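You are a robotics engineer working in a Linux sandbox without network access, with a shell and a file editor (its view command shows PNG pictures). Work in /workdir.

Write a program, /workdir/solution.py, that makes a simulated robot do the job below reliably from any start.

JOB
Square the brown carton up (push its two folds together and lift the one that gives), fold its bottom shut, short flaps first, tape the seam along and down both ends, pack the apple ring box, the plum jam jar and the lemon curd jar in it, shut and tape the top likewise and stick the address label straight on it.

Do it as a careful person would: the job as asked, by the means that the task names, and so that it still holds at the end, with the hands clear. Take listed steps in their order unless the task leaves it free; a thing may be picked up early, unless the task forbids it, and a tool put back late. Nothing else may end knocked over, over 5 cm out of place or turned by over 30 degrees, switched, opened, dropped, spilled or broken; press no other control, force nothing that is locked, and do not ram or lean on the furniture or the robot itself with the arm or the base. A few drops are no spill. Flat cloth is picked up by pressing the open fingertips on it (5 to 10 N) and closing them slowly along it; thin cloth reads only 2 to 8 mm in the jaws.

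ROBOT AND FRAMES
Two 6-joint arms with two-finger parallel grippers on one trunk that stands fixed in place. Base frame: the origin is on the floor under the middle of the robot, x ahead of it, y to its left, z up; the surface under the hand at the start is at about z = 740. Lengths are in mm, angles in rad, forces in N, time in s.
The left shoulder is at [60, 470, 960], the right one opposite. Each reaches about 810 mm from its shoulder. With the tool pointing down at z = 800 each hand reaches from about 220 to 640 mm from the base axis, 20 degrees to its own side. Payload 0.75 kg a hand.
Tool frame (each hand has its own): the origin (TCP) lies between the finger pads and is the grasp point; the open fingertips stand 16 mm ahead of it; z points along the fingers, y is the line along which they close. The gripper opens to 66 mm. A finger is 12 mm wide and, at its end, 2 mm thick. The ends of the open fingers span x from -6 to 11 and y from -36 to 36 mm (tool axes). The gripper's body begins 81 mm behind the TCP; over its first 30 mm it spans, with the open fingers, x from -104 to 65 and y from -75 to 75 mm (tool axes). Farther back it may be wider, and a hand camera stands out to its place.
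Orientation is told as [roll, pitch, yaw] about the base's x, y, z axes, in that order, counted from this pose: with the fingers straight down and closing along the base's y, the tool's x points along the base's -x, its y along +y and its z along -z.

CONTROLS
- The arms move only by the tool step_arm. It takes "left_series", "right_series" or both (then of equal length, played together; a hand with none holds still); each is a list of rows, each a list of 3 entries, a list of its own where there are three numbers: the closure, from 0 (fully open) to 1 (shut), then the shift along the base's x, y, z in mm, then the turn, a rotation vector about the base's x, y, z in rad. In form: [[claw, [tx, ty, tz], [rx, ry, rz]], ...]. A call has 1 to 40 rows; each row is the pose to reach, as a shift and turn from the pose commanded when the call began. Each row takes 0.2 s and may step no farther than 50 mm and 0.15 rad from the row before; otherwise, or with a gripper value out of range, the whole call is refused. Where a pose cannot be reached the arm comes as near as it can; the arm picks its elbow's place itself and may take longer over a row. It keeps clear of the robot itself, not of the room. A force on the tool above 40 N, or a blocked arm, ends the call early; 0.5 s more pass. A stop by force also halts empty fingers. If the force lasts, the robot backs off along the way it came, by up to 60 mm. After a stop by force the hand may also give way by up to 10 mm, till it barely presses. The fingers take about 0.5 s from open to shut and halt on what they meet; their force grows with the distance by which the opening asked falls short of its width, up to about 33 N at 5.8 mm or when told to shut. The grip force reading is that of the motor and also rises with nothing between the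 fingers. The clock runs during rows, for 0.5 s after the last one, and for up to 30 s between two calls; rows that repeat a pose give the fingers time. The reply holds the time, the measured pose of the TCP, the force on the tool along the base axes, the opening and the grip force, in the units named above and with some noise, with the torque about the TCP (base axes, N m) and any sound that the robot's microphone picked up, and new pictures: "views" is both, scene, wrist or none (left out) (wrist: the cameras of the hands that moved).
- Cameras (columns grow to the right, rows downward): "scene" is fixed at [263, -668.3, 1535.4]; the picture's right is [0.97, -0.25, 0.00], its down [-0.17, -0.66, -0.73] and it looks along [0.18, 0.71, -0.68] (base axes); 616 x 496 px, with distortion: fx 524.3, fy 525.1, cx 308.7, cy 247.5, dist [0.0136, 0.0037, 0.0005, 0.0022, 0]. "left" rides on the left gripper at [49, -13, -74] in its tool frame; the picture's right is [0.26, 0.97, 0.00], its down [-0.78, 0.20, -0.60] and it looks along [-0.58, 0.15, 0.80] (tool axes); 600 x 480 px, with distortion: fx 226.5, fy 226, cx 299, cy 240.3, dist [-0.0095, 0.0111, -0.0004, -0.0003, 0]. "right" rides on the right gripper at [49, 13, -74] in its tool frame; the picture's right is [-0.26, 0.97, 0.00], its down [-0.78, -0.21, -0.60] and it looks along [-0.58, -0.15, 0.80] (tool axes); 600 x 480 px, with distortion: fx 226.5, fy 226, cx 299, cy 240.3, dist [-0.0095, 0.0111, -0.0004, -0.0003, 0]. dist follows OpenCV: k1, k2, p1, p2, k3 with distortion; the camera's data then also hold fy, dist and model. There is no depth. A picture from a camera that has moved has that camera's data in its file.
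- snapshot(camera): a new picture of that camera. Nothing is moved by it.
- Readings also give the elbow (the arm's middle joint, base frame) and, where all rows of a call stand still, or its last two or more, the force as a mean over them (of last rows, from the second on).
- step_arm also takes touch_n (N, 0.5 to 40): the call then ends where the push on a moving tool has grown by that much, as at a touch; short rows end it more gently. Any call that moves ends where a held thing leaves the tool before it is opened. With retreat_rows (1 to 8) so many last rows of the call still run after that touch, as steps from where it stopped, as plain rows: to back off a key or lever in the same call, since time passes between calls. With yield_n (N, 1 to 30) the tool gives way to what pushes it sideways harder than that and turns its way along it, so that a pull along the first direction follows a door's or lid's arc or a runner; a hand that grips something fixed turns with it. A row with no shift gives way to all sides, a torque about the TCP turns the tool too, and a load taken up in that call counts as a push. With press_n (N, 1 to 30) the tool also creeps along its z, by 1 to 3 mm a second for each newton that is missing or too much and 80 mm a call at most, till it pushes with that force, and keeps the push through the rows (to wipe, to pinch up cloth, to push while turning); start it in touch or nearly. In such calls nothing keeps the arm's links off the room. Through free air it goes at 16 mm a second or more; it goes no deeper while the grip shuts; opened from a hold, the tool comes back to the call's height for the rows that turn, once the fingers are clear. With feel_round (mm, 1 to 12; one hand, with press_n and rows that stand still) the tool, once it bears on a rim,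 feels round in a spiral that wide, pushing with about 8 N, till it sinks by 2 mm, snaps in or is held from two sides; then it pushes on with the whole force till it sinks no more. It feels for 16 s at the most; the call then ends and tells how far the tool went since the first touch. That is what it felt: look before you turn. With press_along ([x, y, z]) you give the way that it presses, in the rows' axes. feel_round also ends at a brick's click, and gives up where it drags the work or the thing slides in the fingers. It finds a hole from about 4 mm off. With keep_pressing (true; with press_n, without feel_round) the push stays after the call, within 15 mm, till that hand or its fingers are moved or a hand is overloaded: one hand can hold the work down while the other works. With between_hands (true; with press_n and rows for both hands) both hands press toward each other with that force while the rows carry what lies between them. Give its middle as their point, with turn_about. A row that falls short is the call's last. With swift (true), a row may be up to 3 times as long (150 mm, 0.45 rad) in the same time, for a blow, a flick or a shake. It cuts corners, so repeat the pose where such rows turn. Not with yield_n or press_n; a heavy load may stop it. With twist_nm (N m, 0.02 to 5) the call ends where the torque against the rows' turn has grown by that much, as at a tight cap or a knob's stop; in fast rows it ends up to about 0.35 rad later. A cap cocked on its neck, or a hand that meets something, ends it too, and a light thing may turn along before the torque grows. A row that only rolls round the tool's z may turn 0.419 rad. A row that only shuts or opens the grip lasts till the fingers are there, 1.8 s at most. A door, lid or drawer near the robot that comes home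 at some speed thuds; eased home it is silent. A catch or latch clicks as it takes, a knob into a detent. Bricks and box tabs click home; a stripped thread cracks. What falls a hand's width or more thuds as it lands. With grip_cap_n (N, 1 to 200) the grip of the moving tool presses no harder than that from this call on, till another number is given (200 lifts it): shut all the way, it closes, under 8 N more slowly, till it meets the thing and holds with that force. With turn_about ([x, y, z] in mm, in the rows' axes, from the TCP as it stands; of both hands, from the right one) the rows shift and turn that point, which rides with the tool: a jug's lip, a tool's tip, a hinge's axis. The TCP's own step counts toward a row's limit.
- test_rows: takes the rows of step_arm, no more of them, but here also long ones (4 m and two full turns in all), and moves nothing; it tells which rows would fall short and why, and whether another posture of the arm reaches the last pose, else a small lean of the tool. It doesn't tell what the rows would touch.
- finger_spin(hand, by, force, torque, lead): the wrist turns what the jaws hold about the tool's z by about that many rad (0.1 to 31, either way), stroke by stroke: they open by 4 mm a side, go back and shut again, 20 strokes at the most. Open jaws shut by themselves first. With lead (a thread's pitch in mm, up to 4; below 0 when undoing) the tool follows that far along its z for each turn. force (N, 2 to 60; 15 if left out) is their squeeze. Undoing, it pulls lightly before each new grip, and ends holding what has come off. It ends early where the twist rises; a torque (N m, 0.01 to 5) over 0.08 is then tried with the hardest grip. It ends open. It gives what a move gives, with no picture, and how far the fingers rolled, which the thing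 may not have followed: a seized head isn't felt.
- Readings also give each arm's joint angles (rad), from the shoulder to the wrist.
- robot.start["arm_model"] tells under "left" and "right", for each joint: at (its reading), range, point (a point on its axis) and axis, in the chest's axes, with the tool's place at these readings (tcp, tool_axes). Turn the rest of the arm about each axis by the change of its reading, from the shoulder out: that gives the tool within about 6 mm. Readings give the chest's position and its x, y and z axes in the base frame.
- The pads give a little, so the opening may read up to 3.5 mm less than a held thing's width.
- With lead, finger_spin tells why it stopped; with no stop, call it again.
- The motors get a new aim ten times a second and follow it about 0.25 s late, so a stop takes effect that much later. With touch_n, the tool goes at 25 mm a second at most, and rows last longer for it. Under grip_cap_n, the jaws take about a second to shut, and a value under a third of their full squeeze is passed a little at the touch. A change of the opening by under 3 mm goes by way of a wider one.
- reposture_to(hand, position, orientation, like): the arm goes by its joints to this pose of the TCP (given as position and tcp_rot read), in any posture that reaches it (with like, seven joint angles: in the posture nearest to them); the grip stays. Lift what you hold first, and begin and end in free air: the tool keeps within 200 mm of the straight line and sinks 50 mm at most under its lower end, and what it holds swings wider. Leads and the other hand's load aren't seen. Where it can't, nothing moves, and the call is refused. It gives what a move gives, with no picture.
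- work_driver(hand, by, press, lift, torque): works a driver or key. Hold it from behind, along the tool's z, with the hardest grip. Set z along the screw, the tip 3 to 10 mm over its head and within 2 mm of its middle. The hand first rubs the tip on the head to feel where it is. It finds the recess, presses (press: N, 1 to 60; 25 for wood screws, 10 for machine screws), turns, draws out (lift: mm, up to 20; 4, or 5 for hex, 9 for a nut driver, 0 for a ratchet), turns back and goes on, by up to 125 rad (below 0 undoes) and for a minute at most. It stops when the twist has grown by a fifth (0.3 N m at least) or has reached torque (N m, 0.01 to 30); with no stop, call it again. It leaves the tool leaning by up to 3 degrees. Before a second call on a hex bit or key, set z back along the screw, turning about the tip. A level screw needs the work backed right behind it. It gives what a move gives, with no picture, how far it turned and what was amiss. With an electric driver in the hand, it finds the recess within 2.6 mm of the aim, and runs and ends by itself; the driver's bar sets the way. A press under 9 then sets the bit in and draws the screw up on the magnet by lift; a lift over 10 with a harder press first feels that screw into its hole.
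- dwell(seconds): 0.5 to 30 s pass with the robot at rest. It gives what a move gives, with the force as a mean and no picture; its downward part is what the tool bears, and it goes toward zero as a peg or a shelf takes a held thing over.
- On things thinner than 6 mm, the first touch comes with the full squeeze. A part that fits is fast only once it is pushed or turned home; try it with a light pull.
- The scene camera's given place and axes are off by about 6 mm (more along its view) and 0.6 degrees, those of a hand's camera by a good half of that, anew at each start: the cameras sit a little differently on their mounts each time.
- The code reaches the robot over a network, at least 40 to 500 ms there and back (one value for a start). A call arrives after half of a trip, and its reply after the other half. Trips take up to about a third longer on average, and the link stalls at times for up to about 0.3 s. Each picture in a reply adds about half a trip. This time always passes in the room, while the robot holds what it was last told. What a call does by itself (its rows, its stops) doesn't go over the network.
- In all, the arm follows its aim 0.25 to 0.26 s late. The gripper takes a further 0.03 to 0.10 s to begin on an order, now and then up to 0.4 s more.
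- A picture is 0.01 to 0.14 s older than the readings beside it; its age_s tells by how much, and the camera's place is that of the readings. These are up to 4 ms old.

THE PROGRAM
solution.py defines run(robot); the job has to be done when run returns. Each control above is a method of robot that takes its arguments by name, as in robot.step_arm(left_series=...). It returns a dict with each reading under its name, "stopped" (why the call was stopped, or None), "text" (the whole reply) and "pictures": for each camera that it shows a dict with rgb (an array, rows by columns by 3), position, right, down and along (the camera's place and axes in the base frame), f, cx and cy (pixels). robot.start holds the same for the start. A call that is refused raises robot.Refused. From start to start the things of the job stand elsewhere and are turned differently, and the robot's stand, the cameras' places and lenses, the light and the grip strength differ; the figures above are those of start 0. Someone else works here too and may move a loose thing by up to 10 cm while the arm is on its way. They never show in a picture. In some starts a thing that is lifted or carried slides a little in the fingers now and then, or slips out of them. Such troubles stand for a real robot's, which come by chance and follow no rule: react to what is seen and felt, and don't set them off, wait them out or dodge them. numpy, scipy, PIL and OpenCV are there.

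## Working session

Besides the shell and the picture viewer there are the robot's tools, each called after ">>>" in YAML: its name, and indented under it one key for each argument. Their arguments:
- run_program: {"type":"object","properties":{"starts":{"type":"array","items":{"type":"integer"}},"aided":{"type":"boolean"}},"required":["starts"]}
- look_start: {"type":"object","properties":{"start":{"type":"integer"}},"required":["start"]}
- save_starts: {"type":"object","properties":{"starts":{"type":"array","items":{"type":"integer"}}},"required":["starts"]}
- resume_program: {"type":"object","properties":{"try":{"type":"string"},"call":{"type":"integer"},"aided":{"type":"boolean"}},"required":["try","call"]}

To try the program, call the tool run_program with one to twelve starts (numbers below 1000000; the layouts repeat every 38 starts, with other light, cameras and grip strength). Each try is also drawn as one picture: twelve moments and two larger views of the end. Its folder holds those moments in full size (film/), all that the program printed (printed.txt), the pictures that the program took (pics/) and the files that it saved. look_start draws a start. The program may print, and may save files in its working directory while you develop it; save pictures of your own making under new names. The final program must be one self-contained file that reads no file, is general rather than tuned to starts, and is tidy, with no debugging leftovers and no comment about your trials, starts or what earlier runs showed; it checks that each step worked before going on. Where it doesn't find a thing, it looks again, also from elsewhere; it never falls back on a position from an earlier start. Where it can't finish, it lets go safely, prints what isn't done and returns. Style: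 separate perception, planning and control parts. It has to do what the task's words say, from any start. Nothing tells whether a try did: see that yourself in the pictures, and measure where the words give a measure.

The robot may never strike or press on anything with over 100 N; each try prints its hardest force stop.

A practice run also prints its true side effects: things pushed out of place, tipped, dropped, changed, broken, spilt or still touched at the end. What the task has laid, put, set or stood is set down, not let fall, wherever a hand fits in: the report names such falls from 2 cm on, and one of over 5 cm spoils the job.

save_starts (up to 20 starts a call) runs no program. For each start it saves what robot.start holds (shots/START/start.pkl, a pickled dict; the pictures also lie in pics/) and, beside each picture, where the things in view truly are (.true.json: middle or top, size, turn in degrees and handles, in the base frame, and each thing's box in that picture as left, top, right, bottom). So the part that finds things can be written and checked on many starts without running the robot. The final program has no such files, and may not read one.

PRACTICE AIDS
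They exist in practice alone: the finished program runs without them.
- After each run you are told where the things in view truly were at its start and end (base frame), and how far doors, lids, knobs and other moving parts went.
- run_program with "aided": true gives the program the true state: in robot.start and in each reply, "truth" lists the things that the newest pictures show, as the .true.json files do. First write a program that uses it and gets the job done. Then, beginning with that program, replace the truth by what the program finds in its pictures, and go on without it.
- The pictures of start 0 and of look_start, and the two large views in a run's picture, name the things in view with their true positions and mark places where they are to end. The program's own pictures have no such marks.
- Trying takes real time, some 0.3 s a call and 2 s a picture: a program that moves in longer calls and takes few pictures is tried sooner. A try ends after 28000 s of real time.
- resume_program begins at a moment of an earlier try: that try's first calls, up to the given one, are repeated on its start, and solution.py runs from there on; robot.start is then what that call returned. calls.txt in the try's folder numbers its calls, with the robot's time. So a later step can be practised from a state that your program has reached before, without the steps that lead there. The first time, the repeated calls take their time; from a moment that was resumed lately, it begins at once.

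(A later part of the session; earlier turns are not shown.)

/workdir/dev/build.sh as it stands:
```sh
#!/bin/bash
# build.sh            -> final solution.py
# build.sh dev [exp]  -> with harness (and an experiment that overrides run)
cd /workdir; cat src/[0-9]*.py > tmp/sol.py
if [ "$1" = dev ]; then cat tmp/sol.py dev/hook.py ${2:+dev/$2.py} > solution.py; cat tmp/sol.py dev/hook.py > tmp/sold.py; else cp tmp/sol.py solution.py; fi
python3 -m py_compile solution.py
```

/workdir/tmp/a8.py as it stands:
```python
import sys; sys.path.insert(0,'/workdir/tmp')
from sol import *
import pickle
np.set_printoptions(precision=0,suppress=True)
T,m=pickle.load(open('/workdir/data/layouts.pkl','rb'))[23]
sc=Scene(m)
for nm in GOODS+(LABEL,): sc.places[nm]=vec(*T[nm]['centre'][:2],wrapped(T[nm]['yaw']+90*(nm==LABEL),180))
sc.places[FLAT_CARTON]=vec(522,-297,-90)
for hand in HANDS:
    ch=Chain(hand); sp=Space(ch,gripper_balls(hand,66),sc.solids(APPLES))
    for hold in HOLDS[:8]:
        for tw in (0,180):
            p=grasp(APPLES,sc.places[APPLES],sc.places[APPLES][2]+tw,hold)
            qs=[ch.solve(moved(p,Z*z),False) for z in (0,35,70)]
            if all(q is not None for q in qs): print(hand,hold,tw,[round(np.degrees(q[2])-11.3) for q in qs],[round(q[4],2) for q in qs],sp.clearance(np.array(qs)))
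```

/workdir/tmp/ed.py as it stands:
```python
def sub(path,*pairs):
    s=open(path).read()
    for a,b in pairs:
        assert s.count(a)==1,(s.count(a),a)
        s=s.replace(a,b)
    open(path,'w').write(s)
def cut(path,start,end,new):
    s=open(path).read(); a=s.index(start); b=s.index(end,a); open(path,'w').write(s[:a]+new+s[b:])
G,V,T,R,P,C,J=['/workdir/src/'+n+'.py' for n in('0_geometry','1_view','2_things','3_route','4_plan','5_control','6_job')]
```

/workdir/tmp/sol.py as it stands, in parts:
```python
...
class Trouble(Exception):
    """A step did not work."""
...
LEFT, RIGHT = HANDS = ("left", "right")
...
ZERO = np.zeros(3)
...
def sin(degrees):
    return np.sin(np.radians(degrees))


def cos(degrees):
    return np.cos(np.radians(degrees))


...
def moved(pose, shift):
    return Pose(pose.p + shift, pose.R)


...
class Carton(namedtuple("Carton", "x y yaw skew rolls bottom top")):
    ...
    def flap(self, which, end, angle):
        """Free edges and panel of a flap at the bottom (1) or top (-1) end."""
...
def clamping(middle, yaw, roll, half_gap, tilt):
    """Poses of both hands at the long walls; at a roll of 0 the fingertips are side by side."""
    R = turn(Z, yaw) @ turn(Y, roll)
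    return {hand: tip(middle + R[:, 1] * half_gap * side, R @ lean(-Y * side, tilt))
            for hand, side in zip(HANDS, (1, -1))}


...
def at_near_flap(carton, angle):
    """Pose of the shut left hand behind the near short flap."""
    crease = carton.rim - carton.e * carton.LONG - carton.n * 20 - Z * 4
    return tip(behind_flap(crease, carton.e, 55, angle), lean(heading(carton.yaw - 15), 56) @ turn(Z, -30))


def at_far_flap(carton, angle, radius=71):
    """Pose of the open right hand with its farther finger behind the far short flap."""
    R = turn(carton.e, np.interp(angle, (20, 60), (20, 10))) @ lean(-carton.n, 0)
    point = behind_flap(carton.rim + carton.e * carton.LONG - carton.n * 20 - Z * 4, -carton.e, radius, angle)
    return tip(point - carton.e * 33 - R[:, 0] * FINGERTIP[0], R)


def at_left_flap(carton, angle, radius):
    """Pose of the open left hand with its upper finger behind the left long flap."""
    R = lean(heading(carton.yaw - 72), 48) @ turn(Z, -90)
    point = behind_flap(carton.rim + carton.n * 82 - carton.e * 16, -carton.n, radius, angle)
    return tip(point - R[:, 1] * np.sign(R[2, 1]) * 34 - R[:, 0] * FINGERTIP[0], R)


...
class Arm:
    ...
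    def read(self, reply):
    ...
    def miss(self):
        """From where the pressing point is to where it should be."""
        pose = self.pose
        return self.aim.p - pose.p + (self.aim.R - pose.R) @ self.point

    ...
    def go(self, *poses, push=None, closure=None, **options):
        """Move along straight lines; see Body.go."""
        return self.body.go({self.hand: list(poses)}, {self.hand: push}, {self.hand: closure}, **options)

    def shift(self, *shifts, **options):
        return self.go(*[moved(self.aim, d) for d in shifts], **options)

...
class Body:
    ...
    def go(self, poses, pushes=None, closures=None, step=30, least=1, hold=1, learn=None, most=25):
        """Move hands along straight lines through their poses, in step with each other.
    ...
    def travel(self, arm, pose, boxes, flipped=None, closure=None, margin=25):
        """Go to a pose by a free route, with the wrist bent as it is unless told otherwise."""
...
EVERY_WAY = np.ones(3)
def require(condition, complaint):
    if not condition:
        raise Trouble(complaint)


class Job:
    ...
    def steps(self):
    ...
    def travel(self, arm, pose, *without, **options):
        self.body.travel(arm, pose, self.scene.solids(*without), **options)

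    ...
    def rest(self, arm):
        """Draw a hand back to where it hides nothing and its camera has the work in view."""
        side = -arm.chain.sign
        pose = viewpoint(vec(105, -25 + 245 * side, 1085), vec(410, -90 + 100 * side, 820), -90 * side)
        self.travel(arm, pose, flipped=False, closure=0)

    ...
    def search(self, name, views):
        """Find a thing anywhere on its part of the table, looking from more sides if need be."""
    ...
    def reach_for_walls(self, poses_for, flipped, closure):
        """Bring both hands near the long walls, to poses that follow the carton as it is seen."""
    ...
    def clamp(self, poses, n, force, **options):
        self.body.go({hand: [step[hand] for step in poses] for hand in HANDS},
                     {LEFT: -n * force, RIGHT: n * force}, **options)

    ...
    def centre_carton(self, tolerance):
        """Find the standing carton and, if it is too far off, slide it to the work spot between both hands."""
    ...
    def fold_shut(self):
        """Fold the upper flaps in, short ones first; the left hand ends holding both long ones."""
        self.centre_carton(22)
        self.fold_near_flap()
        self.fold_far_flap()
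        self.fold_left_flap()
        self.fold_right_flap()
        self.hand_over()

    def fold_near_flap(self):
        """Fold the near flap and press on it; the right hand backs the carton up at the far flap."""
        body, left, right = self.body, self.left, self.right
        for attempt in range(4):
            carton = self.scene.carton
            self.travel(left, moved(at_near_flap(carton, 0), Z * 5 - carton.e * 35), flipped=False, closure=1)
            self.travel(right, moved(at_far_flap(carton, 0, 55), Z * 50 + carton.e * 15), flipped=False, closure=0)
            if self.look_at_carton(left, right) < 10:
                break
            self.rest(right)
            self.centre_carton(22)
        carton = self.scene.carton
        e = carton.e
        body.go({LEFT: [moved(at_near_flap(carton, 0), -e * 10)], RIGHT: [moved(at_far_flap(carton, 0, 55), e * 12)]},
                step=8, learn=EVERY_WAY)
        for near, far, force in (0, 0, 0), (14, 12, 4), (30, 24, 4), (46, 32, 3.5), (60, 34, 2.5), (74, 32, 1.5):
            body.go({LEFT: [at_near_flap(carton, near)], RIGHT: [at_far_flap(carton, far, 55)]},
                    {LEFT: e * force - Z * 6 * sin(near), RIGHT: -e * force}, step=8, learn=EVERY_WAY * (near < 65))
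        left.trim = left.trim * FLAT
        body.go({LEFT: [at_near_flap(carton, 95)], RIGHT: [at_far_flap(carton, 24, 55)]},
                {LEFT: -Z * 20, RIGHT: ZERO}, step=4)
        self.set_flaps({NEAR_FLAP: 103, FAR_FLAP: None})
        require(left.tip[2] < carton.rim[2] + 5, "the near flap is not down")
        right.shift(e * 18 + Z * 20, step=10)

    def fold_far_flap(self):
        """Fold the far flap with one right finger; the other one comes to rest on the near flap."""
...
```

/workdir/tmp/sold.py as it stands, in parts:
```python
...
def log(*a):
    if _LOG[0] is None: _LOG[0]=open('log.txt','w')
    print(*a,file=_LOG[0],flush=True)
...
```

```bash
cd /workdir; cat > tmp/t2.py <<'EOF'
import re,glob,numpy as np
for f in sorted(glob.glob('data/07*/*/log.txt')):
    L=open(f).read().split('\n')
    for i,l in enumerate(L):
        if '> fold_near' in l:
            rows=[x for x in L[i+1:i+14] if 'fold_near_:' in x][1:7]
            c=[x for x in L[i+1:i+6] if 'carton #' in x]
            if not c: continue
            yaw=float(re.search(r'\[(.*?)\]',c[0]).group(1).split()[2]); e=np.array([np.cos(np.radians(yaw)),np.sin(np.radians(yaw)),0])
            out=[]
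            for r in rows:
                m=[np.array(x.split(),float) for x in re.findall(r'm\[(.*?)\]',r)]
                out.append(round((m[0]-m[1])@e))
            print(f[5:-8],out,end='; ')
EOF
python3 tmp/t2.py
```

```text
072/40 [2, 1, 7, 5, 7, 2]; 072/46 [-1, -1, 6, 6, 9, 3]; 072/46 [1, 1, 8, 7, 4, -1]; 072/51 [2, -1, 6, 6, 6, 5]; 072/51 [-1, 0, 6, 6, 2, -1]; 072/52 [0, -1, 5, 5, 6, 5]; 072/62 [1, -1, 6, 7, 9, 4]; 072/68 [-2, -1, 5, 2, 1, 1]; 072/70 [2, 0, 6, 8, 8, 4]; 072/74 [0, 0, 6, 2, 3, 1]; 077/104 [2, -4, 6, 6, 7, 3]; 077/109 [1, -2, 3, 3, 3, 3]; 077/109 [1, -2, 7, 5, 0, -2]; 077/111 [1, 0, 7, 5, 6, 5]; 077/76 [0, -1, 5, 6, 9, -9]; 077/76 [0, -2, 5, 8, 4, 0]; 077/80 [2, 0, 5, 8, 6, 5]; 077/80 [1, 0, 4, 8, 3, 3]; 077/82 [2, -2, 4, 4, 3, 5]; 077/82 [1, 0, 7, 3, 3, -1]; 077/92 [0, -1, 5, 6, 5, 5]; 077/94 [1, -1, 4, 4, 5, 5]; 077/94 [0, 17, 44, 0]; 
```

```bash
cd /workdir/tmp; cat > e83.py <<'EOF'
from ed import *
sub(J,('''        self.centre_carton(22)
        self.fold_near_flap()
        self.fold_far_flap()
''','''        for half_gap in 92, 102, 112, None:
            self.centre_carton(22)
            if self.fold_near_flap():
                break
            require(half_gap, "the short flaps do not give")
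            self.spread_long_flaps(half_gap)
        self.fold_far_flap()
'''),
('''    def fold_near_flap(self):
        """Fold the near flap and press on it; the right hand backs the carton up at the far flap."""
''','''    def spread_long_flaps(self, half_gap):
        """Bend the long flaps outward from inside, since they block the short ones if they lean in."""
        def inside(carton, up, out):
            return clamping(carton.rim - carton.e * 40 + Z * up, carton.yaw, 0, out, 40)

        self.rest(self.right)
        self.reach_for_walls(lambda c: inside(c, 125, 55), False, 1)
        carton = self.scene.carton
        for up, out, force in (92, 42, 0), (62, 42, 0), (60, half_gap, -4), (62, 60, 0), (125, 70, 0):
            self.clamp([inside(carton, up, out)], carton.n, force, step=8, learn=EVERY_WAY * (up > 90))
        self.rest(self.right)
        self.rest(self.left)

    def fold_near_flap(self):
        """Fold the near flap and press on it, while the right hand backs the carton up; False if it is blocked."""
'''),
('''        body.go({LEFT: [moved(at_near_flap(carton, 0), -e * 10)], RIGHT: [moved(at_far_flap(carton, 0, 55), e * 12)]},
                step=8, learn=EVERY_WAY)
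''','''        clear = {LEFT: [moved(at_near_flap(carton, 0), -e * 10)], RIGHT: [moved(at_far_flap(carton, 0, 55), e * 12)]}
        body.go(clear, step=8, learn=EVERY_WAY)
'''),
('''learn=EVERY_WAY * (near < 65))
''','''learn=EVERY_WAY * (near < 65))
            if near < 40 and (left.miss() - right.miss()) @ e > 14:
                left.trim = right.trim = ZERO
                body.go(clear, {LEFT: ZERO, RIGHT: ZERO}, step=8)
                body.go({LEFT: [moved(left.aim, Z * 5 - e * 25)], RIGHT: [moved(right.aim, Z * 55)]}, step=15)
                return False
'''),
('''        right.shift(e * 18 + Z * 20, step=10)
''','''        right.shift(e * 18 + Z * 20, step=10)
        return True
'''))
EOF
python3 e83.py; cd ..; dev/build.sh dev x3; echo "STOP=9; TRACE=('spread',)" > dev/x6.py; dev/build.sh dev x6
```

```text
(no output)
```

>>> resume_program:
  try: "077_start94"
  call: 576
  aided: true

```text
start 94: the program ran to its end; ended at 1294 s after 87 calls; force stops 0; side effects: pc carton back top is still touched; pc carton front top is still touched; picture: runs/078_start94/film.png
truly, at the start (base frame, mm): brown carton middle [449.0, -143.0, 744.0], turned -84.0 degrees; apple ring box middle [597.0, 48.0, 772.0], turned -21.0 degrees; brown carton inside top [407.0, -148.0, 825.0], turned -84.0 degrees; plum jam jar middle [439.0, 55.0, 775.0], turned -76.0 degrees; lemon curd jar middle [442.0, 186.0, 775.0], turned -115.0 degrees; address label middle [567.0, 184.0, 815.0], turned -84.0 degrees; brown carton left bottom flap middle [362.0, -127.0, 750.0], turned to 0.0 degrees (shut 90.0, open 0.0); brown carton front bottom flap middle [361.0, -153.0, 744.0], turned to 0.0 degrees (shut 90.0, open 0.0); brown carton left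 wall middle [447.0, -118.0, 750.0], turned to 2.0 degrees (shut 90.0, open 0.0); brown carton back bottom flap middle [378.0, -312.0, 753.0], turned to 0.0 degrees (shut 90.0, open 0.0); brown carton back wall middle [466.0, -302.0, 753.0], turned to 178.0 degrees (shut 90.0, open 0.0); brown carton left top flap middle [531.0, -109.0, 750.0], turned to 0.0 degrees (shut 90.0, open 0.0); brown carton front top flap middle [538.0, -134.0, 744.0], turned to 0.0 degrees (shut 90.0, open 0.0); label feeder middle [593.0, 187.0, 777.0], turned -84.0 degrees; brown carton back top flap middle [555.0, -293.0, 753.0], turned to 0.0 degrees (shut 90.0, open 0.0)
truly, at the end (base frame, mm): brown carton middle [468.0, 12.0, 792.0], turned -31.0 degrees; address label middle [567.0, 184.0, 815.0], turned -84.0 degrees; brown carton left top flap middle [372.0, -24.0, 836.0], turned to 90.0 degrees (shut 90.0, open 0.0); brown carton front top flap middle [447.0, -22.0, 840.0], turned to 90.3 degrees (shut 90.0, open 0.0); brown carton back top flap middle [410.0, -96.0, 840.0], turned to 90.3 degrees (shut 90.0, open 0.0); brown carton left wall middle [337.0, -5.0, 792.0], turned to 87.7 degrees (shut 90.0, open 0.0); brown carton right top flap middle [485.0, -95.0, 836.0], turned to 90.0 degrees (shut 90.0, open 0.0); brown carton back wall middle [389.0, -131.0, 792.0], turned to 92.3 degrees (shut 90.0, open 0.0); brown carton right wall middle [520.0, -114.0, 792.0], turned to 87.7 degrees (shut 90.0, open 0.0); label feeder middle [593.0, 187.0, 777.0], turned -84.0 degrees; blue tape gun middle [528.0, -501.0, 769.0], turned 12.0 degrees
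truly, parts that move: brown carton left bottom flap turns from 90 (shut) to 0 (open) degrees: 0 at the start, 0 to 114.9 on the way, 89.7 at the end; brown carton front bottom flap turns from 90 (shut) to 0 (open) degrees: 0 at the start, -2.5 to 90.3 on the way, 90 at the end; brown carton left wall turns from 90 (shut) to 0 (open) degrees: 2 at the start, 2 to 135 on the way, 87.7 at the end; brown carton back bottom flap turns from 90 (shut) to 0 (open) degrees: 0 at the start, -1.9 to 90.3 on the way, 90 at the end; brown carton back wall turns from 90 (shut) to 0 (open) degrees: 178 at the start, 45 to 178 on the way, 92.3 at the end; brown carton left top flap turns from 90 (shut) to 0 (open) degrees: 0 at the start, 0 to 106.2 on the way, 90 at the end; brown carton front top flap turns from 90 (shut) to 0 (open) degrees: 0 at the start, -2.8 to 90.3 on the way, 90.3 at the end; brown carton back top flap turns from 90 (shut) to 0 (open) degrees: 0 at the start, -0.3 to 90.3 on the way, 90.3 at the end
stop at 10 #663
```

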